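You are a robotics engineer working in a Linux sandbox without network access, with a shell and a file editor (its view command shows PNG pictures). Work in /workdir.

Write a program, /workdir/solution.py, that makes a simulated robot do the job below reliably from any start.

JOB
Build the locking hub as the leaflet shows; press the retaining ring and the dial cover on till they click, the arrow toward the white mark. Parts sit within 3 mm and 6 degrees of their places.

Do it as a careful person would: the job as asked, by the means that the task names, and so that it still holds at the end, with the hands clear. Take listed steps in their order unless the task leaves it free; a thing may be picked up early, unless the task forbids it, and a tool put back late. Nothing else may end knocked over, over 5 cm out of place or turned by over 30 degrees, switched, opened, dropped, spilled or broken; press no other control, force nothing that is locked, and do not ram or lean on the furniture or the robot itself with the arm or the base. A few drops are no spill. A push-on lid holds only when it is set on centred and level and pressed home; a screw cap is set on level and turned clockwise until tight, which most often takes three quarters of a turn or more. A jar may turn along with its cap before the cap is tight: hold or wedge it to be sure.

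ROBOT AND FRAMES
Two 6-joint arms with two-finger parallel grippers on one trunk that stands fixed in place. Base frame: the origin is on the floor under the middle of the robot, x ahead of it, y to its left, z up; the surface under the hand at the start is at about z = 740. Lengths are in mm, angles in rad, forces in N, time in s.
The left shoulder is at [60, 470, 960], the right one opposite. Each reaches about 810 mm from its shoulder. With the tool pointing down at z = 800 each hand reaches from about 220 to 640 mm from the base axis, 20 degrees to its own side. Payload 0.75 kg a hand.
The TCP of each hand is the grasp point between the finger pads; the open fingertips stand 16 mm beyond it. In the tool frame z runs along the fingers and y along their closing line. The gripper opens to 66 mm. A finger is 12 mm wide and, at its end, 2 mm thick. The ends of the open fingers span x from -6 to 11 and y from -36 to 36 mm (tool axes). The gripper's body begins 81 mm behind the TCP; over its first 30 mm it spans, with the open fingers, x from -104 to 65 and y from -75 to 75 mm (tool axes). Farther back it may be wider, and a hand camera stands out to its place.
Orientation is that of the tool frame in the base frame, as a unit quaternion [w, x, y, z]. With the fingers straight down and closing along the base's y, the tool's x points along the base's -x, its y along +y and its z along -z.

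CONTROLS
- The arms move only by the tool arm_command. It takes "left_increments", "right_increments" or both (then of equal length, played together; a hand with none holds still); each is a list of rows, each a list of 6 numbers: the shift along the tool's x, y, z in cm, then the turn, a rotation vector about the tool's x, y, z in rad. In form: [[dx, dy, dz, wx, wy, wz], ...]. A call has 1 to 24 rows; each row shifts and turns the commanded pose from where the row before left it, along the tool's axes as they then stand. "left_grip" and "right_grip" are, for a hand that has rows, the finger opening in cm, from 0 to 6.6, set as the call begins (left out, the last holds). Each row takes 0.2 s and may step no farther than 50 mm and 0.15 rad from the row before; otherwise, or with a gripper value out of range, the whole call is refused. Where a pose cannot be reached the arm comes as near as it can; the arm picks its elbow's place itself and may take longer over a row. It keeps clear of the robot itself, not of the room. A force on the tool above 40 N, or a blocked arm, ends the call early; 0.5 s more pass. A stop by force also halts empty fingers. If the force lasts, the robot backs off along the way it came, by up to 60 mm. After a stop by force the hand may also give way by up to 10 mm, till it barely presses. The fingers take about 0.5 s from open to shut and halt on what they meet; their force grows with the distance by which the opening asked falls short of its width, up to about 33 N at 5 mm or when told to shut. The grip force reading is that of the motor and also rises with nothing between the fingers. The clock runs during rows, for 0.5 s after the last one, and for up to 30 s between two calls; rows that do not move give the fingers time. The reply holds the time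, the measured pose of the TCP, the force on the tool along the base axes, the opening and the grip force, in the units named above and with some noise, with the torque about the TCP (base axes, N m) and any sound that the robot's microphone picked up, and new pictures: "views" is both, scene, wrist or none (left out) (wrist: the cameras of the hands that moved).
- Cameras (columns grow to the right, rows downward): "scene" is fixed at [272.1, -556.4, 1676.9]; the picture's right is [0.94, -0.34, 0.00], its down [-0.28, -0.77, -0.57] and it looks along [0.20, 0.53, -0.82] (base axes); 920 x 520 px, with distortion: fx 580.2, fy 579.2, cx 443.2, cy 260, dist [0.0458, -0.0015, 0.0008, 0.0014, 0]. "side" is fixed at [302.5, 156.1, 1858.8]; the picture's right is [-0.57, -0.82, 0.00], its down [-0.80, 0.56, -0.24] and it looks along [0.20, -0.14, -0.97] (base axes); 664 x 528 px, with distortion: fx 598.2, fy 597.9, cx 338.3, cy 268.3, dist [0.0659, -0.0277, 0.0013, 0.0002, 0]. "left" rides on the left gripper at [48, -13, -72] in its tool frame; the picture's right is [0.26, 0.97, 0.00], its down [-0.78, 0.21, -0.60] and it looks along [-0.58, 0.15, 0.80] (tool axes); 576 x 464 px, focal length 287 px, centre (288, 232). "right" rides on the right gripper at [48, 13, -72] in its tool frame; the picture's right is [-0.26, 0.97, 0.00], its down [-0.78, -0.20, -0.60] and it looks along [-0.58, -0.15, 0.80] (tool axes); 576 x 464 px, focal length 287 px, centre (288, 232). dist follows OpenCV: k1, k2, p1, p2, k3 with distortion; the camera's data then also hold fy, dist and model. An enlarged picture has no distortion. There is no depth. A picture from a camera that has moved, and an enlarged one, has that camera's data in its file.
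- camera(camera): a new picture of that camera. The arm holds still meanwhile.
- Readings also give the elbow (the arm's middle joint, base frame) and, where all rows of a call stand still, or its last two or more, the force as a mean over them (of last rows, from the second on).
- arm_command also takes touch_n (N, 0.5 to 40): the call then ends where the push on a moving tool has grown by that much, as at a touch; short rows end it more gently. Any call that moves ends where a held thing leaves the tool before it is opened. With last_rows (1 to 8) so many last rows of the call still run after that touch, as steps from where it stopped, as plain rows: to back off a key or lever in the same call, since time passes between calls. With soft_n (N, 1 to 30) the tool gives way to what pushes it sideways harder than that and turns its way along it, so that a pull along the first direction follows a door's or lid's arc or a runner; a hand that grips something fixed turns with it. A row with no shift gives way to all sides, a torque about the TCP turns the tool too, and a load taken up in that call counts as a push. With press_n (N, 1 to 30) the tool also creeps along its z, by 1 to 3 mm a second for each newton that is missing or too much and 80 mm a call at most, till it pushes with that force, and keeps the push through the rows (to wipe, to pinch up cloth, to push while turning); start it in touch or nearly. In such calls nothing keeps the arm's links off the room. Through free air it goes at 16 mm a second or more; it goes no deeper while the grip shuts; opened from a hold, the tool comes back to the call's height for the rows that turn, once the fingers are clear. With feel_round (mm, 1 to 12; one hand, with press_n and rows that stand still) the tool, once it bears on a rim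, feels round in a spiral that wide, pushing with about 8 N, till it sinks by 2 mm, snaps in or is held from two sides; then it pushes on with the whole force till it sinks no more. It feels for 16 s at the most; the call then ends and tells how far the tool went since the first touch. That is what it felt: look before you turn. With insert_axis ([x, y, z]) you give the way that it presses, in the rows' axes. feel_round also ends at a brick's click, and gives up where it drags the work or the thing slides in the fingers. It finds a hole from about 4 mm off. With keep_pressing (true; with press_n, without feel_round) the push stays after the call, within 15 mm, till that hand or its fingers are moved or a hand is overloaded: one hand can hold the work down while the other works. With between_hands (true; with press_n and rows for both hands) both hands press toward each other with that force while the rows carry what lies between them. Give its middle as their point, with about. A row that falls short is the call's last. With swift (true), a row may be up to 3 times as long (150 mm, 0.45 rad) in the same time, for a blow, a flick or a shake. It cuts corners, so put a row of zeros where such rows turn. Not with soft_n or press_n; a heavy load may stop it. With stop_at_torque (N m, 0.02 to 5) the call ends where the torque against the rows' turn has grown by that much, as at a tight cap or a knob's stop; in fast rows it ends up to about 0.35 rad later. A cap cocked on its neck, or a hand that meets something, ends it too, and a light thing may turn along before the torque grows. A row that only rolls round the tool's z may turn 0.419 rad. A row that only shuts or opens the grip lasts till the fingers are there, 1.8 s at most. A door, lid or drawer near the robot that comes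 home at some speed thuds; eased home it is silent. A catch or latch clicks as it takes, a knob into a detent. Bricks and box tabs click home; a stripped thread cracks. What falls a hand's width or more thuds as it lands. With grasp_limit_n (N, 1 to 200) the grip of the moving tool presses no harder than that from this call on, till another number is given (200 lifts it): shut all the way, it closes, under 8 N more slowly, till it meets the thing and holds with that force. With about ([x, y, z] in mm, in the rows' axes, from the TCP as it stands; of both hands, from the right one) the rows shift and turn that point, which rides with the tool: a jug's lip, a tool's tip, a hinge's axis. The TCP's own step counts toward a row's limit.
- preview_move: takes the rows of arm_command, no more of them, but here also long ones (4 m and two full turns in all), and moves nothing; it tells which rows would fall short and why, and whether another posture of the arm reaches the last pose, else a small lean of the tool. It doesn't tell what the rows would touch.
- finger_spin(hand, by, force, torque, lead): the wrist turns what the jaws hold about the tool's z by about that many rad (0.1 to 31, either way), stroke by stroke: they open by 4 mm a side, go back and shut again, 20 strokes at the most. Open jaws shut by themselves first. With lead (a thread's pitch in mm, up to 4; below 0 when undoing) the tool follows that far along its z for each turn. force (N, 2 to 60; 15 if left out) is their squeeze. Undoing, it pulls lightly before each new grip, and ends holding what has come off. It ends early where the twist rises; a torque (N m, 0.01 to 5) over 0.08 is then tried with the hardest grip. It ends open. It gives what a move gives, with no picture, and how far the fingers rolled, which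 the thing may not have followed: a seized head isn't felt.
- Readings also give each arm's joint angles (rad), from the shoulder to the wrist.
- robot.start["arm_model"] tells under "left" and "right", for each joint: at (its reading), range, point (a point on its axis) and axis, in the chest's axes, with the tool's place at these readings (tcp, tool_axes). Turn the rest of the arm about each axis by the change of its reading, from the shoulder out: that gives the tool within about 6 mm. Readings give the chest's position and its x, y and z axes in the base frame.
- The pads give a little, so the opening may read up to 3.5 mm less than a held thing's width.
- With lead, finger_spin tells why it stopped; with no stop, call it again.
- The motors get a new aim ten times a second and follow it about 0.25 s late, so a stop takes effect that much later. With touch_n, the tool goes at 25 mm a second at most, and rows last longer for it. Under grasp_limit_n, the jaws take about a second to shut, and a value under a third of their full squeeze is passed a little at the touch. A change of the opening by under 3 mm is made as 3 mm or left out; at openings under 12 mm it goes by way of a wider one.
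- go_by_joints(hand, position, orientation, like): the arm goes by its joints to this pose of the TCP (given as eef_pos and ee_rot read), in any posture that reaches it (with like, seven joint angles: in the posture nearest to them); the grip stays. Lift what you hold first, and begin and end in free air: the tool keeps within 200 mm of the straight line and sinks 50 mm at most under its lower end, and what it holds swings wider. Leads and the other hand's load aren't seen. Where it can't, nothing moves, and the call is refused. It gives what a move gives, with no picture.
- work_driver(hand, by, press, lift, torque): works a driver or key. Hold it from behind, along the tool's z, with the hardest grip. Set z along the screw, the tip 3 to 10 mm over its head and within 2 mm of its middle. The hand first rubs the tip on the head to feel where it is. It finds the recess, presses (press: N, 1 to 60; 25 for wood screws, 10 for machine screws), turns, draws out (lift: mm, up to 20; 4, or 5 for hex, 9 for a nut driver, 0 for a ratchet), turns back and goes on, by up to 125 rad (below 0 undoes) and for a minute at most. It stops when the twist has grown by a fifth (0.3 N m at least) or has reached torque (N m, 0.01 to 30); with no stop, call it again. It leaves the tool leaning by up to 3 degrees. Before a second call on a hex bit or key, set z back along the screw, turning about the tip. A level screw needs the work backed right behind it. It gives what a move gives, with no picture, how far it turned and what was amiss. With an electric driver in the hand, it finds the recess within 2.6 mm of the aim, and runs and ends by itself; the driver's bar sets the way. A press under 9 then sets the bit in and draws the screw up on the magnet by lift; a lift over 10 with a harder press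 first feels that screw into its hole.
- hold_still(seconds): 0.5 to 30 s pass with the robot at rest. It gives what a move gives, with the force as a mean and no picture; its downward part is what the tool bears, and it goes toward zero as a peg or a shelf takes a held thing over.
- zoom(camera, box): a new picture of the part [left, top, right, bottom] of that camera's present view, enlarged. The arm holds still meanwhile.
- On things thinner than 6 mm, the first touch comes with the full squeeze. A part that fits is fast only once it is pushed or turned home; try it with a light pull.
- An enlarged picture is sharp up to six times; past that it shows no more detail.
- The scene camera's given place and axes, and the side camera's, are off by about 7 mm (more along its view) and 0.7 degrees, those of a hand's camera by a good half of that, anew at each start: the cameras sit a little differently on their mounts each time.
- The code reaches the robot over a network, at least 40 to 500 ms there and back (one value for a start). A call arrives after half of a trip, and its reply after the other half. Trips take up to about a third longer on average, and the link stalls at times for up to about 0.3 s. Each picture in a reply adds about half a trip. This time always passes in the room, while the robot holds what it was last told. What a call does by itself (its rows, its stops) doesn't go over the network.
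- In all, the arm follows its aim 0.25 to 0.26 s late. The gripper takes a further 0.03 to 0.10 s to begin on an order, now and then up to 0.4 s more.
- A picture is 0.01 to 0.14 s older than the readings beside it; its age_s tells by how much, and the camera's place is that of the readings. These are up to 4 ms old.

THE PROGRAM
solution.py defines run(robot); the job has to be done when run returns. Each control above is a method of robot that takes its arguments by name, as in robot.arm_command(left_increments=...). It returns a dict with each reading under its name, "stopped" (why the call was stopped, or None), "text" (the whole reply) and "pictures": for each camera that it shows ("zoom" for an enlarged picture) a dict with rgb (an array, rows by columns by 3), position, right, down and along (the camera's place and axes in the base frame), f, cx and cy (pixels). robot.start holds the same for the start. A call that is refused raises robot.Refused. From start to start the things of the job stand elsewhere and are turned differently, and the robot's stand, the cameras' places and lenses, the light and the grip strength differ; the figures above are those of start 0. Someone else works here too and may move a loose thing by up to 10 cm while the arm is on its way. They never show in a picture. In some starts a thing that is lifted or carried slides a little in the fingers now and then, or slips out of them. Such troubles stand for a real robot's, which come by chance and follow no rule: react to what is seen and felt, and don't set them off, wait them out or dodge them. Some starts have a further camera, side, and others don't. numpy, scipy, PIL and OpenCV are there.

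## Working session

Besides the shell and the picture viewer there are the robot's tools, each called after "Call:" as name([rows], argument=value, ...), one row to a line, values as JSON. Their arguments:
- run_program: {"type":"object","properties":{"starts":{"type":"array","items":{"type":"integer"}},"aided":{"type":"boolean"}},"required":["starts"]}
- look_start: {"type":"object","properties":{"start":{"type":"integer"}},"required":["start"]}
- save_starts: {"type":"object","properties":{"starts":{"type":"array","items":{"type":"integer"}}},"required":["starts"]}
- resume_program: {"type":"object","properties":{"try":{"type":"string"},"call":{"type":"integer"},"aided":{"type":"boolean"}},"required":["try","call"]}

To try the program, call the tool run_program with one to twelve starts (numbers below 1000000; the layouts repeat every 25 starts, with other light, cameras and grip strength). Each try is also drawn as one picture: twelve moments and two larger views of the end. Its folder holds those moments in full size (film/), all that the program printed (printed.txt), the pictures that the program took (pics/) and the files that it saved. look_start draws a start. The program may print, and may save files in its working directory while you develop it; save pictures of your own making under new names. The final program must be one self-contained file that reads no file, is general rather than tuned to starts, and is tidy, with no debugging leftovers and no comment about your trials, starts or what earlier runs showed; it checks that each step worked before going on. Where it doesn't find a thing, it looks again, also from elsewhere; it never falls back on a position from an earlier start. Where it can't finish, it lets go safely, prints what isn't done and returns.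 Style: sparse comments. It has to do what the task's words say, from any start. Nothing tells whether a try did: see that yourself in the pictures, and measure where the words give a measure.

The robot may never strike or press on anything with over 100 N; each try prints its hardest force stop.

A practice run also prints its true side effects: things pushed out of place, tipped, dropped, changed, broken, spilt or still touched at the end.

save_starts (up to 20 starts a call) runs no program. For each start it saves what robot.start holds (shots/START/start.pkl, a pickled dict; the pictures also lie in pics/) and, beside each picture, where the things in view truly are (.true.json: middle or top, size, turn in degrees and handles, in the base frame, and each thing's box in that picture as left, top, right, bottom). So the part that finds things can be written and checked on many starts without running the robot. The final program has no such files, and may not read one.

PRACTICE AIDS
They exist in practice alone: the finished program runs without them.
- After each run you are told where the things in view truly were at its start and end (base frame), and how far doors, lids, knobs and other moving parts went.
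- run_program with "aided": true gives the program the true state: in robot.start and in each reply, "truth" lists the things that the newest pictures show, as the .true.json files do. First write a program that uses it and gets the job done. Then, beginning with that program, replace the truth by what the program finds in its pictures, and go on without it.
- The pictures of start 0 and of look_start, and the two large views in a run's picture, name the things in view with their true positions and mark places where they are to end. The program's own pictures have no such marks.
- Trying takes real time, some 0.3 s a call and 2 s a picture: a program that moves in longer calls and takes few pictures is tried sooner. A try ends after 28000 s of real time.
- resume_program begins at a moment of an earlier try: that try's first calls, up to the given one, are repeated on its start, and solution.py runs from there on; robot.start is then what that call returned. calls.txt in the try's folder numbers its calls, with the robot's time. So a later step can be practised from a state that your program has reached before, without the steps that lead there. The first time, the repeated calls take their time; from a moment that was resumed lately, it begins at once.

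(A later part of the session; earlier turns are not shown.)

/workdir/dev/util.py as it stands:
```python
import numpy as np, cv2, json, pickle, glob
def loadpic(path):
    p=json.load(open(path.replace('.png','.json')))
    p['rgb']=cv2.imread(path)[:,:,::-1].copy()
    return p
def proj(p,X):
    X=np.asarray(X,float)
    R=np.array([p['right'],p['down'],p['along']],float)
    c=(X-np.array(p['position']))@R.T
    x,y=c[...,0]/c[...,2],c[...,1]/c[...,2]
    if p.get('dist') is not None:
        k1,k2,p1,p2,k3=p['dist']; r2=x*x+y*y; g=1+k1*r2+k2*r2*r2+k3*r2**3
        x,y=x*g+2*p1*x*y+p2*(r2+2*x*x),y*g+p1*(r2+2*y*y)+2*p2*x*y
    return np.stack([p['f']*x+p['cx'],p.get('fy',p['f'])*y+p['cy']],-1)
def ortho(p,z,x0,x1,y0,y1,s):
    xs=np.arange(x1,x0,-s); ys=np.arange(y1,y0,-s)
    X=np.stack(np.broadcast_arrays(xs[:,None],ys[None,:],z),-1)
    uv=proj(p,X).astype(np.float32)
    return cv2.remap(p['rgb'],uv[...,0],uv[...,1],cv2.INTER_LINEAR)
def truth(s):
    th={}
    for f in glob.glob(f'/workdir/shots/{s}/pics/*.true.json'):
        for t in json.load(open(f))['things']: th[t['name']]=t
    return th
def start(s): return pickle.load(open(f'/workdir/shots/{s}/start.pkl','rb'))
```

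View /workdir/dev/m72.png

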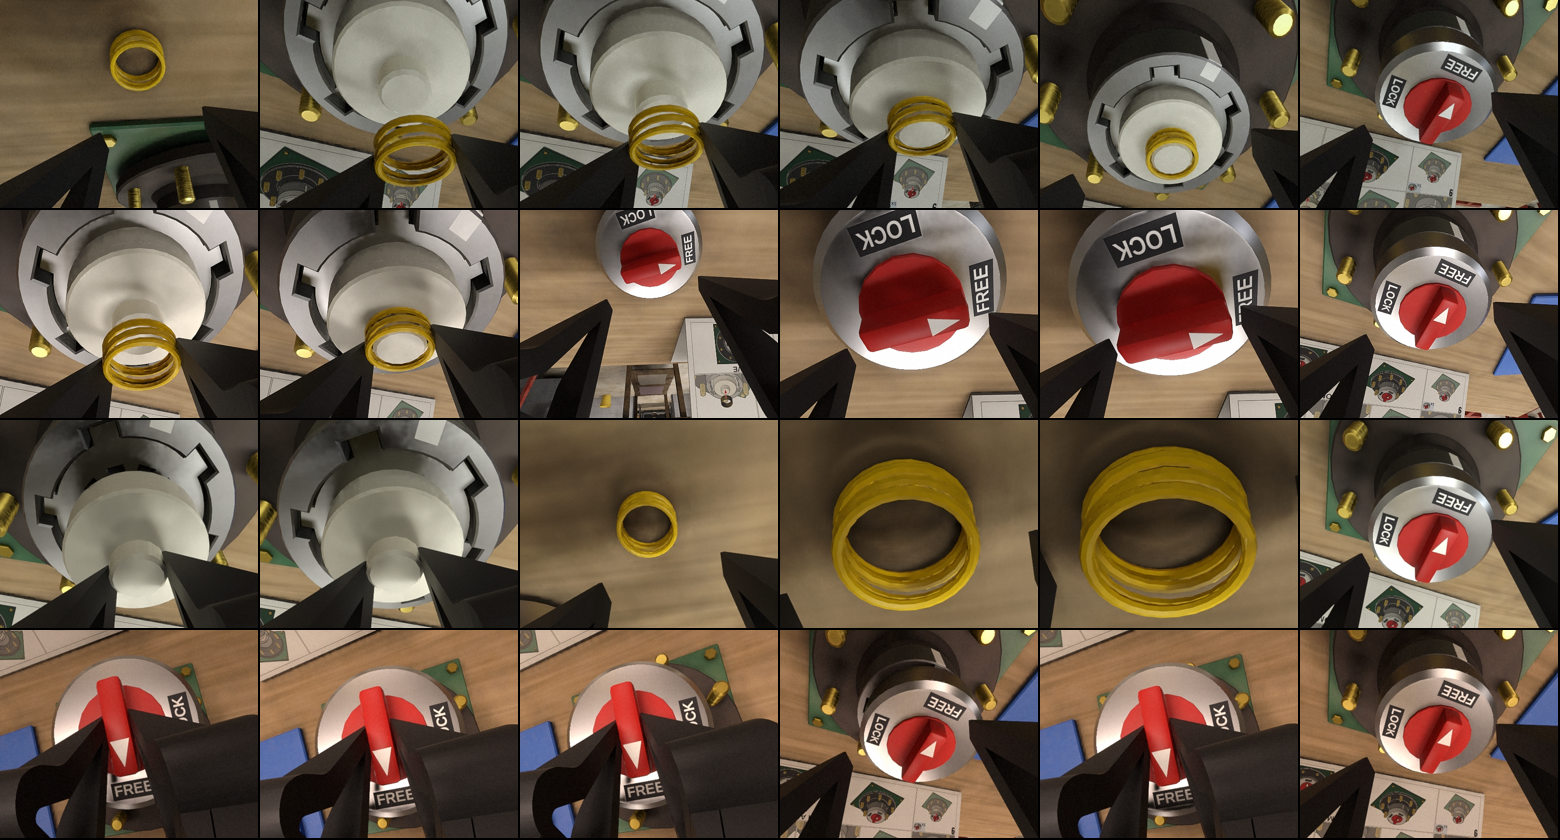

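Call:
run_program(starts=[1058])

```text
start 1058: the program ran to its end; ended at 828 s after 523 calls; force stops 0; side effects: none; picture: runs/073_start1058/film.png
truly, at the start (base frame, mm): thrust washer middle [470.0, 151.0, 762.0], turned -88.0 degrees; drive gear middle [732.0, 190.0, 753.0], turned 78.0 degrees; return spring middle [614.0, 52.0, 757.0], turned 22.0 degrees; dial spring middle [373.0, -271.0, 746.0], turned 61.0 degrees; clutch ring middle [377.0, -158.0, 746.0], turned -165.0 degrees; cam cup middle [393.0, -466.0, 753.0], turned -128.0 degrees; retaining ring middle [472.0, 61.0, 762.0], turned -88.0 degrees; dial cover middle [591.0, -362.0, 766.0], turned 81.0 degrees; parts board middle [526.0, 107.0, 750.0], turned -88.0 degrees
truly, at the end (base frame, mm): thrust washer middle [560.0, -150.0, 797.0], turned -168.0 degrees; drive gear middle [560.0, -150.0, 812.0], turned 90.0 degrees; return spring middle [559.0, -151.0, 802.0], turned 2.0 degrees; dial spring middle [559.0, -150.0, 843.0], turned 88.0 degrees; clutch ring middle [560.0, -150.0, 815.0], turned 150.0 degrees; cam cup middle [559.0, -150.0, 834.0], turned -87.0 degrees; retaining ring middle [560.0, -150.0, 828.0], turned -163.0 degrees; dial cover middle [560.0, -150.0, 848.0], turned -89.0 degrees
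```

View /workdir/runs/071_start1039/film.png

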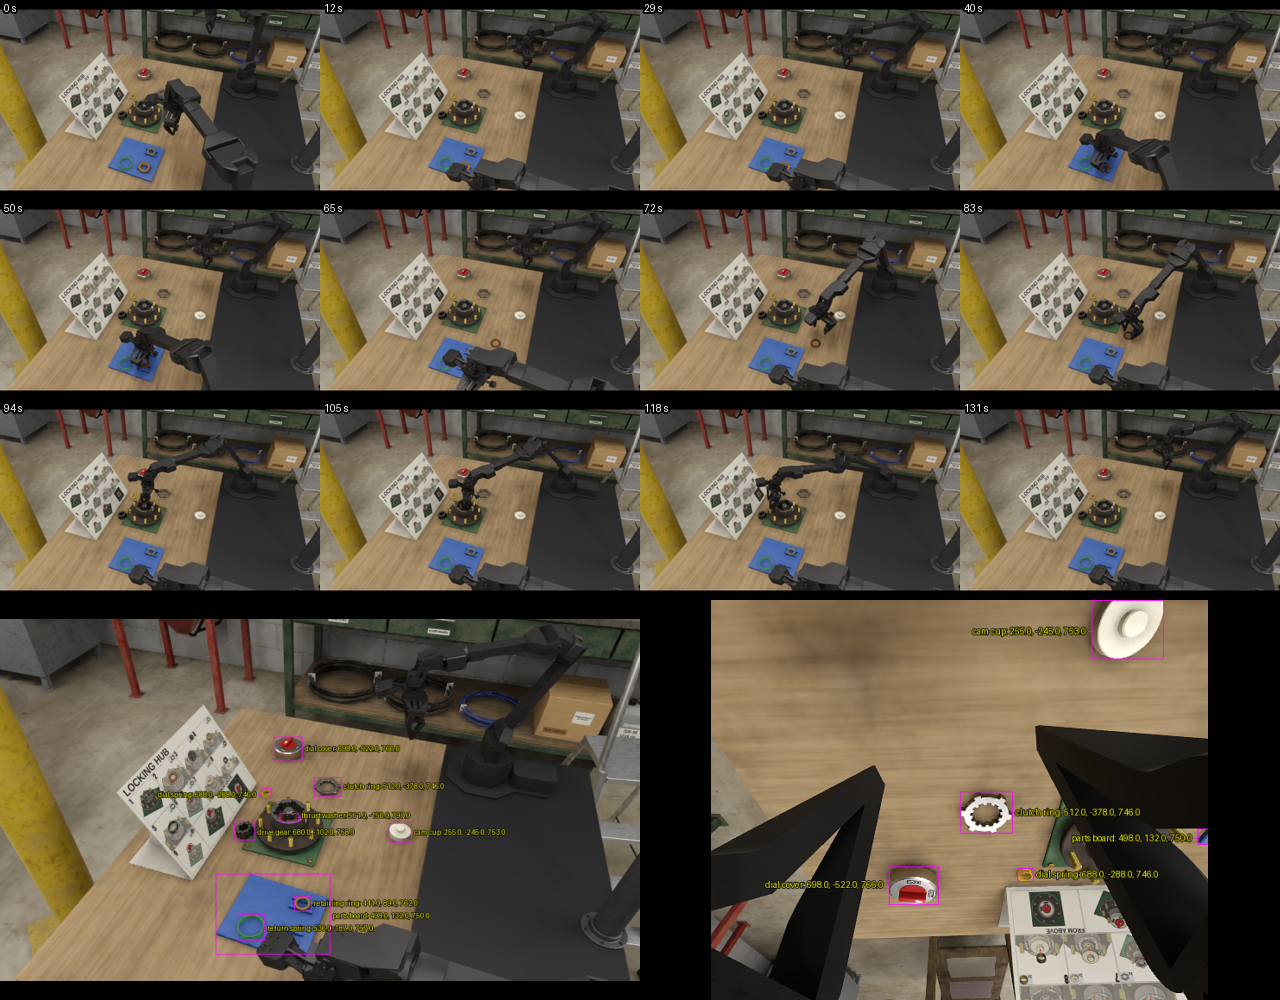

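```bash
cd /workdir/dev && cat src/p0.py src/p3.py src/p4.py
```

```text
"""Builds the locking hub. Lengths are in mm, angles in rad, poses are 4 x 4 matrices in the base frame."""
from functools import lru_cache

import cv2
import numpy as np
from numpy.linalg import inv, norm
from scipy.spatial.transform import Rotation

DEG = np.pi / 180
UP = np.array([0.0, 0.0, 1.0])
TABLE = 740.0


    """A step didn't work and is worth another try."""


class Failed(Exception):
    """The job can't be finished."""


def pose(at=(0, 0, 0), turn=(0, 0, 0)):
    m = np.eye(4)
    m[:3, :3] = cv2.Rodrigues(np.array(turn, float))[0]
    m[:3, 3] = at
    return m


def spin(angle):
    return pose(turn=(0, 0, angle))


def rotvec(m):
    return Rotation.from_matrix(m[:3, :3]).as_rotvec()


def apply(m, points):
    return np.asarray(points, float) @ m[:3, :3].T + m[:3, 3]


def raised(m, height):
    return pose((0, 0, height)) @ m


def heading(m):
    return np.arctan2(m[1, 0] - m[0, 1], m[0, 0] + m[1, 1])


def tilt(m):
    return np.arccos(np.clip(m[2, 2], -1, 1))


def level(m):
    return pose(m[:3, 3], (0, 0, heading(m)))


def between(a, b, t):
    m = a @ pose(turn=t * rotvec(inv(a) @ b))
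    m[:3, 3] = a[:3, 3] + t * (b[:3, 3] - a[:3, 3])
    return m


FINGER_EDGES = Shape([np.vstack([stroke(finger(side, 66, 0)[k], finger(side, 66, 27)[k], 16) for k in (0, 3)]
                                + [stroke(finger(side, 66, 0)[0], finger(side, 66, 0)[2], 12)]) for side in (-1, 1)],
                     [(0, 0, 0, 0, -99, -99)])
BODY = [(x, y, z) for x in np.linspace(-104, 65, 7) for y in np.linspace(-75, 75, 7) for z in (-81, -111)]
BODY += [(56, y, -66) for y in (-24, 0, 24)]


@lru_cache(None)
def gripper_points(width):
    """Points on the gripper's body and, close together, on its fingers."""
    points = list(BODY)
    for side in (-1, 1):
        for depth in (0, 5, 10, 16, 23, 31, 40, 50, 60, 70):
            corners = np.array(finger(side, width, depth))
            for u in np.linspace(0, 1, 2 + depth // 20):
                inner, outer = corners[:2] + u * (corners[2:] - corners[:2])
                points += list(np.linspace(inner, outer, 2 + depth // 30))
    return np.array(points)


class Hand(Arm):
    """An arm with its camera. The hand is turned from its read pose by the sag, which is learnt from level things."""

    def __init__(self, robot, side):
        super().__init__(robot, side)
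        self.sag = np.eye(4)
        self.lens = View(robot.start['pictures'][side], inv(self.tool))
        self.table = table_colour(robot.start['pictures'][side])
        self.mount = None
        self.held = None

    @property
    def at(self):
        return self.turned(self.tool, self.sag)

    def bearing(self, m):
        """The upright frame at a pose whose x points away from the shoulder."""
        d = m[:3, 3] - self.shoulder
        return pose(m[:3, 3], (0, 0, np.arctan2(d[1], d[0])))

    def turned(self, m, turn):
        frame = self.bearing(m)
        return frame @ turn @ inv(frame) @ m

    def correction(self):
        return self.at @ pose((0, 0, 0) if self.mount is None else self.mount) @ inv(self.tool)

    def picture(self):
        return self.robot.camera(camera=self.side)['pictures'][self.side]

    def look(self, points=None):
        """A new view from the hand's camera, enlarged to the given points."""
        if self.mount is None and self.width > 65:
            self.calibrate()
        if points is None:
            picture = self.picture()
        else:
            box = self.lens.box(apply(inv(self.correction() @ self.tool), points))
            picture = self.robot.zoom(camera=self.side, box=box)['pictures']['zoom']
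        view = View(picture, self.correction(), self.table)
        view.mask_fingers(self.at, self.width)
        return view

    def overlooks(self, place):
        """Whether the camera looks steeply enough onto a top face to measure it."""
        x, y, z = apply(inv(place) @ self.at, self.lens.eye)
        return z > 0.28 * np.hypot(x, y)

    def calibrate(self):
        """Finds where the camera sits on its mount from the outline of both open fingers."""
        view = View(self.picture(), inv(self.tool))
        view.image = np.dstack([3 * np.clip(view.image.max(2), 25, 75)] * 3)
        shifts = [view.camera[:3, :3] @ (u, v, depth) for u, v in [(0, 0), *around(6, 4)] for depth in (-10, 0, 10)]
        fits = [view.refine(FINGER_EDGES, pose(shift), (5, 5, 5, 0, 0, 0), (8, 6, 4, 3, 2, 1, 0.7, 0.7))
                for shift in shifts]
        best = max(fits, key=lambda m: view.score(FINGER_EDGES, m))
        if view.score(FINGER_EDGES, best) > 0.7:
            self.mount = -best[:3, 3]

    def level_by(self, place, view):
        """Takes a thing that was seen as truly level, corrects the sag, and returns its corrected place."""
        centre = pose(self.at[:3, 3])
        turn = centre @ pose(turn=np.cross(place[:3, 2], UP)) @ inv(centre)
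        self.sag = inv(self.bearing(centre)) @ turn @ self.bearing(centre) @ self.sag
        view.camera = turn @ view.camera
        return turn @ place

    def send(self, aims, **options):
        super().send(aims, **options)
        part, grip = self.held or (None, None)
        if part and self.width < max(part.span(inv(grip)) - 6, 1):
            self.release(part.span(inv(grip)) + 4)
            part.place = None
            raise Again(f'the {part.name} is not in the fingers')

    def release(self, opening):
        (part, grip), self.held = self.held, None
        part.place = part.let_go = self.at @ grip
        self.grip(opening)

    def aimed(self, goal):
        return self.turned(goal, self.sag.T)

    def move(self, *goals, **options):
        self.line(*[self.within_reach(self.aimed(goal)) for goal in goals], **options)

    def offset(self, goal):
        return self.aimed(goal)[:3, 3] - self.tool[:3, 3]

    def descend(self, goal, gate=None, within=0.9, firm=6.0):
        """Steers down onto a goal, passing a gate height over it only when in line; false if something stopped it."""
        behind = 0
        for _ in range(50):
            error = self.offset(goal)
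            height, off = -error[2], norm(error[:2])
            if height < (0.4 if gate else 1.5):
                return True
            down = np.clip(0.8 * height, 1.2, 3)
            if gate and off > within and gate - 0.5 < height < gate + 4:
                down, within = 0, within + 0.1
            self.steer(0.6 * error[:2] * (off > 0.4), down)
            sunk = height + self.offset(goal)[2]
            behind = max(0, behind + down - sunk - 0.2)
            if self.reply['stopped'] or behind > 1 and sunk < 1.2 and self.force[2] > firm:
                break
        return False

    def rise(self, height):
        top = raised(self.at, height)
        self.move(raised(self.at, min(12, height / 2)), top, step=10)
        for _ in range(3):
            if self.offset(top)[2] > 12 and not self.reply['stopped']:
                self.move(top, step=10)


LEANS = np.array([-44, -37, -29, -20, -10, 0, 8, 14, 19, 24, 29, 34, 39]) * DEG
FAR_LEANS = np.r_[LEANS, np.array([43, 47, 51, 55, 59, 63, 67]) * DEG]
ANY_WAY = np.arange(0, 360, 15) * DEG
ACROSS_RAILS = np.array([-10, 0, 10, 170, 180, 190]) * DEG
STAND = 175.0


class Part:
    """A part, how it is gripped, and the heights of its top face over the hub's rim as it goes in."""

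    def __init__(self, name, shape, width, depth, entry, release, seat, ways=ANY_WAY, turns=ANY_WAY, handle=0.0,
                 length=None, push=None, clicks=False):
        self.name, self.shape = name, shape
        self.width, self.length, self.depth, self.handle = width, length, depth, handle
        self.entry, self.release, self.seat, self.push, self.clicks = entry, release, seat, push, clicks
        self.ways, self.turns = ways, turns
        self.place, self.let_go, self.missed, self.doubted = None, None, [], []
        inner, outer = shape.tubes[0, 2:4]
        self.wall = outer - inner + 30 / max(inner, 1)
        # A grasp is centred or straddles the wall; the clutch ring is too wide for the first kind.
        self.offsets = [] if width is None else [0]
        if inner > 0:
            self.offsets += [-(inner + outer) / 2, (inner + outer) / 2]

    def straddles(self, grasp):
        return abs(grasp[:3, 3] @ grasp[:3, 1]) > 9

    def span(self, grasp):
        if self.straddles(grasp):
            return self.wall
        return self.length if self.length and abs(grasp[0, 1]) > 0.7 else self.width

    def opening(self, grasp):
        return min(66, self.span(grasp) + (14 if self.straddles(grasp) else 18))

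    def grasp(self, way, lean, offset=0.0):
        """The hand's pose in the part's frame."""
        hand = pose(turn=(0, np.pi - lean, 0))
        face = apply(hand, [(x, 0, 16 - t) for t in np.arange(0, 20, 0.25)
                            for x in np.linspace(-1.45 - 0.326 * t, 8.1 + 0.2 * t, 20)])
        lowest, depth = face[:, 2].min(), min(self.depth, 6) if offset else self.depth
        middle = face[face[:, 2] < lowest + depth, 0].mean()
        return spin(way) @ pose((-middle, offset, self.handle - depth - lowest)) @ hand


def sixths(phase):
    return (np.arange(0, 360, 60) + phase) * DEG


def make_parts():
    return [
        Part('thrust washer', WASHER, 54, 4.0, entry=7.5, release=-3, seat=-30),
        Part('drive gear', GEAR, 51, 11, entry=29.5, release=5, seat=-3, ways=ANY_WAY[1::2], turns=sixths(30), push=36),
        Part('retaining ring', RING, 40, 4.4, entry=8.5, release=4.7, seat=2, push=31, clicks=True),
        Part('return spring', RETURN_SPRING, 63, 6.5, entry=14, release=3, seat=-20.5),
        Part('clutch ring', CLUTCH, None, 6, entry=12, release=8.5, seat=-6.5, ways=sixths(0), turns=sixths(30),
             push=58),
        Part('cam cup', CUP, 24, 8, entry=16, release=10, seat=9, handle=10),
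        Part('dial spring', DIAL_SPRING, 30, 7, entry=31, release=22, seat=20.3, push=26),
        Part('dial cover', COVER, 13, 10.5, entry=43, release=29.5, seat=27.3, ways=ANY_WAY[::6], turns=(0,), handle=18,
             length=54, push=0, clicks=True),
    ]


def clearance(points, posts):
    """The least distance from points to upright posts (x, y, radius, top)."""
    low, high = points.min(0) - 25, points.max(0) + 25
    outside = norm(posts[:, :2] - np.clip(posts[:, :2], low[:2], high[:2]), axis=1)
    near = posts[(posts[:, 3] > low[2]) & (outside < posts[:, 2])]
    beside = np.hypot(points[:, :1] - near[:, 0], points[:, 1:2] - near[:, 1]) - near[:, 2]
    above = points[:, 2:] - near[:, 3]
    return np.where(np.minimum(beside, above) > 0, np.hypot(beside, above), np.maximum(beside, above)).min(initial=99)


def strain(hand, goal, sag=None):
    """A cost for the arm's posture at a pose and a little above it."""
    goal = hand.aimed(goal) if sag is None else hand.turned(goal, sag.T)
    _, shoulder, _, forearm, pitch, roll = hand.inverse(goal)
    bend = hand.inverse(raised(goal, 20))[2]
    if shoulder > -0.165 or bend < 0.25 or not 0.1 < pitch < 2.1 or abs(forearm) > 2.3 or abs(roll) > 2.75:
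        return 100
    lean = np.pi - tilt(goal)
    grazing = np.clip(lean - 0.5, 0, 0.25) * (goal[2, 0] < 0)
    near_limits = np.maximum([(shoulder + 0.27) / 0.025, (0.75 - bend) / 0.16, (0.45 - pitch) / 0.12], 0)
    return (np.r_[near_limits, grazing / 0.1, forearm, roll / 1.5, lean / 0.45] ** 2).sum()


class Planner:
    """Chooses grasps and paths among the things on the table."""

    def __init__(self, hands, parts):
        self.hands, self.parts = hands, parts
        self.hub, self.hub_sag = None, np.eye(4)
        self.board = np.zeros((0, 4))

    def others(self, part):
        return [other for other in self.parts if other is not part and other.place is not None]

    def posts(self, without=None):
        """What stands on the table, as upright posts."""
        if self.hub is None:
            return np.array([(500, 0, 900, TABLE + 110)])
        x, y, z = self.hub[:3, 3]
        inside = without is not None and without.place is not None and norm((without.place - self.hub)[:2, 3]) < 40
        posts = [(x, y, 13 if inside else 50, z + 4), (x, y, 97, z - 55)]
        posts += [(x + u, y + v, 6, z) for u, v in around(44, 24)]
        posts += [(*apply(self.hub, (u, v, 0))[:2], 7, z - 23) for u, v in STUDS]
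        posts += [(*apply(self.hub, (u, v, 0))[:2], 22, z - 76) for u in (-86, -60, 60, 86) for v in (-86, -60, 60, 86)]
        for part in self.others(without):
            posts += [(*apply(part.place, (u, v, 0))[:2], r, part.place[2, 3] + top + r * np.sin(tilt(part.place)))
                      for u, v, _, r, _, top in part.shape.tubes]
        return np.vstack([posts, self.board])

    def cost(self, hand, goal, width, posts):
        cost = strain(hand, goal)
        if cost < 100:
            points = apply(goal, gripper_points(width))
            cost += (max(0, 9 - clearance(points, posts)) / 2.5) ** 2
            cost += (max(0, TABLE + 12 - points[:len(BODY), 2].min()) / 3) ** 2
            cost += (max(0, STAND - points[:, 0].min()) / 8) ** 2
        return cost

    def picks(self, hand, part, place, posts, leans, offsets):
        """The grasps of a part that a hand can take, with their costs."""
        found = []
        for base in (part.grasp(0, lean, offset) for lean in leans for offset in offsets):
            for way in part.ways:
                grasp = spin(way) @ base
                closing = (place @ grasp)[:3, 1]
                cost = self.cost(hand, place @ grasp, part.opening(grasp), posts) + (closing[2] / 0.15) ** 2
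                spare = part.straddles(grasp) and part.width is not None
                cost += 18 * spare + 2 * (part.span(grasp) == part.length)
                if place is part.place:
                    cost += sum(4 * (abs(closing @ missed) > 0.95) + 8 * (not spare) for missed in part.missed)
                if cost < 100:
                    found.append((cost, grasp))
        return sorted(found, key=lambda pick: pick[0])

    def best_turn(self, part, grasp):
        """The cost and the turn of the easiest way to set a grasped part in."""
        over = raised(self.hub, part.entry)
        return min((strain(self.hands['right'], over @ spin(turn) @ grasp, self.hub_sag), turn) for turn in part.turns)

    def direct(self, part, place, posts):
        """The cost and the grasp of the best way to take a part from a place straight into the hub."""
        best = 200.0, None
        for cost, grasp in self.picks(self.hands['right'], part, place, posts, LEANS, part.offsets[:1]):
            if cost < best[0]:
                best = min(best, (cost + self.best_turn(part, grasp)[0], grasp), key=lambda way: way[0])
        return best

    def free_spots(self, part, posts):
        """Places on the table with room for a part: some that suit both hands, and some that suit the right one."""
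        spots = []
        for x in range(300, 640, 20):
            for y in range(-480, 200, 20):
                room = (np.hypot(posts[:, 0] - x, posts[:, 1] - y) - posts[:, 2]).min() - part.shape.radius
                left, right = (norm(hand.shoulder[:2] - (x, y)) for hand in self.hands.values())
                if room > 15:
                    cost = max(0, 60 - room) / 10 + abs(right - 530) / 25 + max(0, 380 - x) / 50
                    spots.append((cost, max(0, left - 560) / 25, x, y))
        chosen = []
        for key in (lambda spot: spot[0] + spot[1], lambda spot: spot[0]):
            count = len(chosen) + 5
            for spot in sorted(spots, key=key):
                if len(chosen) < count and all(norm(np.subtract(spot[2:], other)) > 45 for other in chosen):
                    chosen.append(spot[2:])
        return chosen

    def plan(self, part):
        """The hand and grasp to take a part with, and a place to set it down at first if it can't go in from there."""
        posts = self.posts(part)
        cost, grasp = self.direct(part, part.place, posts)
        best = cost, self.hands['right'], grasp, None
        if cost < 9:
            return best[1:]
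        if cost >= 100:
            best = 300, self.hands['left' if part.place[1, 3] > 0 else 'right'], None, None
        picks = [(cost, hand, grasp) for hand in self.hands.values()
                 for cost, grasp in self.picks(hand, part, part.place, posts, FAR_LEANS, part.offsets)[:8]]
        period = np.diff(part.turns)[0] if len(part.turns) > 1 else 2 * np.pi
        for x, y in self.free_spots(part, posts):
            for turn in np.arange(0, period - 0.01, 15 * DEG):
                spot = pose((x, y, TABLE + part.shape.height), (0, 0, turn))
                onward = 3 + norm((spot - part.place)[:2, 3]) / 150 + self.direct(part, spot, posts)[0]
                for cost, hand, grasp in picks:
                    for again in part.turns:
                        if onward + cost < best[0]:
                            put = self.cost(hand, spot @ spin(again) @ grasp, part.opening(grasp), posts)
                            if max(onward, put) < 100 and onward + cost + put < best[0]:
                                best = onward + cost + put, hand, grasp, spot @ spin(again)
        return best[1:]

    def travel(self, hand, *goals):
        """Takes a hand over everything to the first goal and straight on through the others."""
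        points = gripper_points(round(hand.width))
        part, grip = hand.held or (None, None)
        if part:
            points = np.vstack([points, part.shape.hull(grip)])
        posts = np.vstack([self.posts(part), (*hand.shoulder[:2], 2000, TABLE)])
        goals = [hand.within_reach(hand.aimed(goal)) for goal in goals]
        for height in np.arange(min(hand.tool[2, 3], goals[0][2, 3]), 1060, 15):
            start, end = (hand.within_reach(raised(m, max(0, height - m[2, 3])), 15) for m in (hand.tool, goals[0]))
            a, b = hand.inverse(start), hand.inverse(end)
            count = int(max(abs(b - a)[:3].max() / 0.06, abs(b - a).sum() / 0.14)) + 1
            across = [a + (b - a) * i / count for i in range(count + 1)]
            if min(clearance(apply(hand.forward(q)[0], points), posts) for q in across) > 18:
                break
        path = hand.straight(hand.tool, start) + across[1:]
        hand.follow(path + [q for m, n in zip([end] + goals, goals) for q in hand.straight(m, n, 20)])
        if hand.reply['stopped']:
            raise Again('the arm was stopped on its way')
```

```bash
cd /workdir/dev && ls -t | head -150 | tr '\n' ' '; echo; ls ../runs | sed 's/_.*//' | uniq | tr '\n' ' '; echo; ls ../runs | grep -E "start(14|39|114|214|314|414|514|1039)$"; ls ../shots | tr '\n' ' '; cat lib.py; cat mk.sh; cat dbg.py
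```

```text
m72.png t38.py src_bak_d t37.py e.py t36.py t35.py cfg.json resume.txt src t34.py t33.py t32.py t31.py t30.py t29.py src_bak_c t28.py t27.py verb.py src_bak_b src_bak_a chk.py t26.py t25.py t24.py t23.py t22.py shape.py t21.py t20.py t19.py t18.py x1.py dbg.py t17.py t16.py prof.py t15.py t14.py t13.py t12.py drop.py t11.py t10.py t9.py covers.pkl t8.py stats.py t7.py t1.py bias.py brief.sh st.py res.sh exp.py t6.py ed.py R.pkl t5.py prof e10.py t4.py e9.py t3.py e8.py e7.py vis.py mk.sh stub.py dims.py t2.py lib.py e6.py e5.py e4.py k1.py c1.py m5.py m4.py a4.py a3.py e3.py base1.py m3.py xC.npy m2.py x68.npy x31.npy x89.npy x79.npy x98.npy x21.npy m1.py a2.py e2.py base0.py mont.py a1.py util.py 
002 003 004 005 006 007 008 009 010 011 012 013 014 015 016 017 018 019 020 021 022 023 024 025 026 027 028 029 030 031 032 033 034 035 036 037 038 039 040 041 042 043 044 045 046 047 048 049 050 051 052 053 054 055 056 057 058 059 060 061 062 063 064 065 066 067 068 069 070 071 072 073 
036_start14
044_start14
051_start114
055_start14
065_start14
071_start1039
0 1 10 11 12 13 14 15 16 17 18 19 2 3 4 5 6 7 8 9 import glob,os,sys,time
sys.path.insert(0,'/workdir/dev')
from util import loadpic,truth,start,json,pickle
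for _f in sorted(glob.glob('/workdir/dev/src/p*.py')): exec(compile(open(_f).read(),_f,'exec'))
np.set_printoptions(precision=2,suppress=True,linewidth=170)
def draw(v,items,k=1.0,text=''):
    im=cv2.resize(np.clip(v.image,0,255).astype(np.uint8)[:,:,::-1],None,fx=k,fy=k,interpolation=cv2.INTER_CUBIC).copy()
    for n,(sh,pl,oth) in enumerate(items):
        for u in v.project(apply(pl,sh.edges[v.shown(sh,pl,oth),:3])): cv2.circle(im,tuple((((u+.5)*k-.5)*16).astype(int)),16,[(255,0,255),(255,255,0),(0,0,255)][n%3],-1,cv2.LINE_AA,4)
    cv2.putText(im,text,(4,16),0,.5,(0,0,0),3);cv2.putText(im,text,(4,16),0,.5,(255,255,255),1)
    return im
def sheet(ims,cols,h=330,out='/workdir/pics/m.png'):
    ims=[cv2.resize(i,(int(i.shape[1]*h/i.shape[0]),h),interpolation=cv2.INTER_AREA) for i in ims]
    rows=[np.hstack(ims[i:i+cols]) for i in range(0,len(ims),cols)];W=max(r.shape[1] for r in rows)
    cv2.imwrite(out,np.vstack([np.pad(r,((0,0),(0,W-r.shape[1]),(0,0))) for r in rows]))
#!/bin/sh
cd /workdir/dev; cat src/p*.py "$@" > ../solution.py

import pickle,functools,time,os,traceback
np.set_printoptions(precision=2,suppress=True,linewidth=170)
_VIS=[];_S={'n':0,'job':None,'calls':0}
_NAMES={id(v):k for k,v in list(globals().items()) if isinstance(v,Shape)}
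def _log(*a):
    with open('log.txt','a') as f: print(*a,file=f)
_loc=View.locate
def _locate(self,shape,guess,reach,spread,others=(),**k):
    t=time.time();s,m=_loc(self,shape,guess,reach,spread,others,**k)
    if not hasattr(self,'png'): self.png=cv2.imencode('.jpg',self.image.astype(np.uint8),[1,98,cv2.IMWRITE_JPEG_SAMPLING_FACTOR,cv2.IMWRITE_JPEG_SAMPLING_FACTOR_444])[1]
    d={a:b for a,b in self.__dict__.items() if a not in('image','clear','cache')};d['clear']=np.packbits(self.clear)
    with open('vis.pkl','ab') as f: pickle.dump(dict(view=d,shape=_NAMES[id(shape)],guess=guess,reach=reach,spread=spread,others=[(_NAMES[id(a)],b) for a,b in others],k=k,score=s,place=m,call=_S['calls']),f)
    if 'mute' in _S: _S['mute'].append('%.2f'%s);_S['n']+=1;return s,m
    _log('   v%d %s r%g %.2f'%(_S['n'],_NAMES[id(shape)],reach,s),m[:3,3].round(1),'d',(m-guess)[:3,3].round(1),'tilt',(m[:2,2]/DEG).round(1),'yaw %.1f %.1fs'%(heading(m)/DEG,time.time()-t));_S['n']+=1
    return s,m
View.locate=_locate
def _wrap(cls,name,post=None):
    f=getattr(cls,name)
    def g(self,*a,**k):
        if post is None: _log('%d'%_S['calls'],name,*[getattr(x,'name',getattr(x,'side','')) for x in a])
        c=_S['calls'];r=f(self,*a,**k)
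        if post: _log('  %d'%_S['calls'],name,'(%d)'%(_S['calls']-c),post(self,r,*a))
        return r
    setattr(cls,name,g)
def _pose(m): return '%s tilt %s yaw %.1f'%(m[:3,3].round(1),(m[:2,2]/DEG).round(1),heading(m)/DEG)
_wrap(Job,'see_seat',lambda s,r,p:'None' if r is None else _pose(r))
_print=print
def print(*a,**k):
    _print(*a,**k)
    if not k: _log(_S['calls'],'PRINT',*a)
for _n in ('pick','put_down','insert','push','recover','survey','fit','find','withdraw'):
    if hasattr(Job,_n): _wrap(Job,_n)
def _surv(s,r,*a):
    if s.hub is None: return 'no hub'
    T=s.robot.truth;return 'hub %s board %d '%(s.hub[:3,3].round(),len(s.board))+' '.join('%s %s'%(p.name.split()[0],None if p.place is None else (p.place[:2,3]-(T[p.name]['centre'][:2] if p.name in T else 0)).round()) for p in s.parts)
_wrap(Job,'survey',_surv)
_spot=Scout.spot
def _sp(s,*a):
    _S['mute']=[];r=_spot(s,*a);m=_S.pop('mute');_S.setdefault('sp',[]).append('%s %s'%(_NAMES[id(a[0])],'/'.join(m)))
    return r
Scout.spot=_sp
_rum=Scout.rummage
def _ru(s,*a):
    _S['mute']=[];r=_rum(s,*a);m=_S.pop('mute');_log('  %d rummage'%_S['calls'],_S['n'],a[2],sorted(m)[-4:],None if r is None else _pose(r))
    return r
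Scout.rummage=_ru
_mb=Scout.map_board
def _mbb(s,v): _mb(s,v);_log('  spot',_S['n'],*_S.pop('sp',[]))
Scout.map_board=_mbb
def _watch(s,r):
    p=s.right.held[0];t=s.robot.truth.get(p.name)
    if t:
        m=s.hub@r;sh=p.shape;c=apply(m,(0,0,(sh.tubes[:,5].max()-sh.height)/2));ray=c-apply(s.right.at,(48,13,-72))
        with open('bias.txt','a') as f: print(p.name.replace(' ','_'),*(c-s.hub[:3,3]).round(2),*t['centre'],*ray.round(1),file=f)
    return _pose(r)
_wrap(Job,'watch',_watch)
_wrap(Planner,'plan',lambda s,r,p:'None' if r[1] is None else '%s lean %.0f q %s spot %s'%(r[0].side+' wall'*int(p.straddles(r[1])),np.arccos(-r[1][2,2])/DEG,r[0].inverse(r[0].aimed(p.place@r[1])),None if r[2] is None else r[2][:2,3]))
_wrap(Hand,'calibrate',lambda s,r,*a:s.mount)
_TR=[]
_de=Hand.descend;_st=Arm.steer
def _descend(s,g,*a,**k):
    _S['g']=g;_TR[:]=['%.1f,%.1f,%.0f'%tuple(-s.offset(g))];_S['quiet']=1;r=_de(s,g,*a,**k);_S['quiet']=0
    _log('  %d descend'%_S['calls'],r,' '.join(_TR));s.robot.flush();return r
def _steer(s,*a):
    _st(s,*a);_TR.append('%.1f,%.1f,%.0f'%tuple(-s.offset(_S['g']))+('(F%.0f)'%s.force[2] if s.force[2]>4.5 else ''))
Hand.descend=_descend;Arm.steer=_steer
_wrap(Arm,'press',lambda s,r,f:'%s F %s at %s %s'%(f,s.mean_force(),s.tool[:3,3],s.reply['stopped']))
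_wrap(Arm,'grip',lambda s,r,w:'%.0f -> %.1f'%(w,s.width))
class _Robot:
    def __init__(s,r): s.r=r;s.start=r.start;s.Refused=r.Refused;s.now={};s.truth={t['name']:t for t in _things(r.start)}
    def flush(s):
        for t in s.now.values():
            o=s.truth.get(t['name']);k=lambda t:(t.get('centre',t.get('middle')),t.get('yaw'),t.get('tilt'))
            if o and k(o)!=k(t): _log('      T',t['name'],*k(t))
            s.truth[t['name']]=t
    def __getattr__(s,n):
        def f(**k):
            _S['calls']+=1;r=getattr(s.r,n)(**k)
            for l in r['text'].split('\n'):
                if any(w in l for w in('sound','click','thud','heard','stopped in','fell short','left the','short')): _log('  %d !!'%_S['calls'],l[:230])
            s.now.update({t['name']:t for t in _things(r)})
            if not _S.get('quiet'): s.flush()
            return r
        return f
def _things(r):
    t=r.get('truth') or []
    return t.get('things',[]) if isinstance(t,dict) else t
def _save(job):
    r=job.right.reply if job.right.reply['time_s']>=job.hands['left'].reply['time_s'] else job.hands['left'].reply
    J={k:v for k,v in job.__dict__.items() if k not in('robot','right','hands','parts','done','survey')}
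    d=dict(v2=1,J=J,done=len(job.done),calls=_S['calls'],parts=[(p.place,p.ways is ACROSS_RAILS) for p in job.parts],start=job.robot.start,
           hands={s:{k:v for k,v in h.__dict__.items() if k in('aim','sag','mount')} for s,h in job.hands.items()})
    pickle.dump(d,open('state_%d.pkl'%_S['calls'],'wb'))
_fit=Job.fit
def _fit2(s,p):
    if p is s.parts[len(s.done)]: _save(s)
    return _fit(s,p)
Job.fit=_fit2
_init=Scout.__init__
def _init2(s,robot):
    d=_S.get('state')
    if d is None: return _init(s,robot)
    now=robot.start;robot.start=d['start'];_init(s,robot);s.__dict__.update(d['J']);s.done=s.parts[:d['done']];_S['calls']=d['calls']
    for p,(m,r) in zip(s.parts,d['parts']):
        p.place=m
        if r: p.ways=ACROSS_RAILS
    for k,h in s.hands.items():
        h.read(now);h.__dict__.update(d['hands'][k])
        if _CFG.get('lost'): h.aim=h.q.copy()
        if not d.get('v2'): F=pose(turn=(0,np.pi-0.3,0));h.sag=F@h.sag@F.T;s.hub_sag=F@s.hub_sag@F.T if k=='right' else s.hub_sag
    if _CFG.get('lost'): p=s.parts[d['done']];p.place=None;p.let_go=s.right.at
    sv=s.survey
    def once(*a): s.survey=sv
    s.survey=once
Scout.__init__=_init2
import json
_CFG=json.load(open('/workdir/dev/cfg.json'))
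_run=run
def run(robot):
    if _CFG.get('noside'): robot.start['pictures'].pop('side',None)
    if _CFG.get('exec'): exec(open('/workdir/dev/'+_CFG['exec']).read(),globals())
    if robot.start['time_s']>0: _S['state']=pickle.load(open(open('/workdir/dev/resume.txt').read().strip(),'rb'))
    try: _run(_Robot(robot))
    except Exception: _log(traceback.format_exc());print(traceback.format_exc()[-400:])
```

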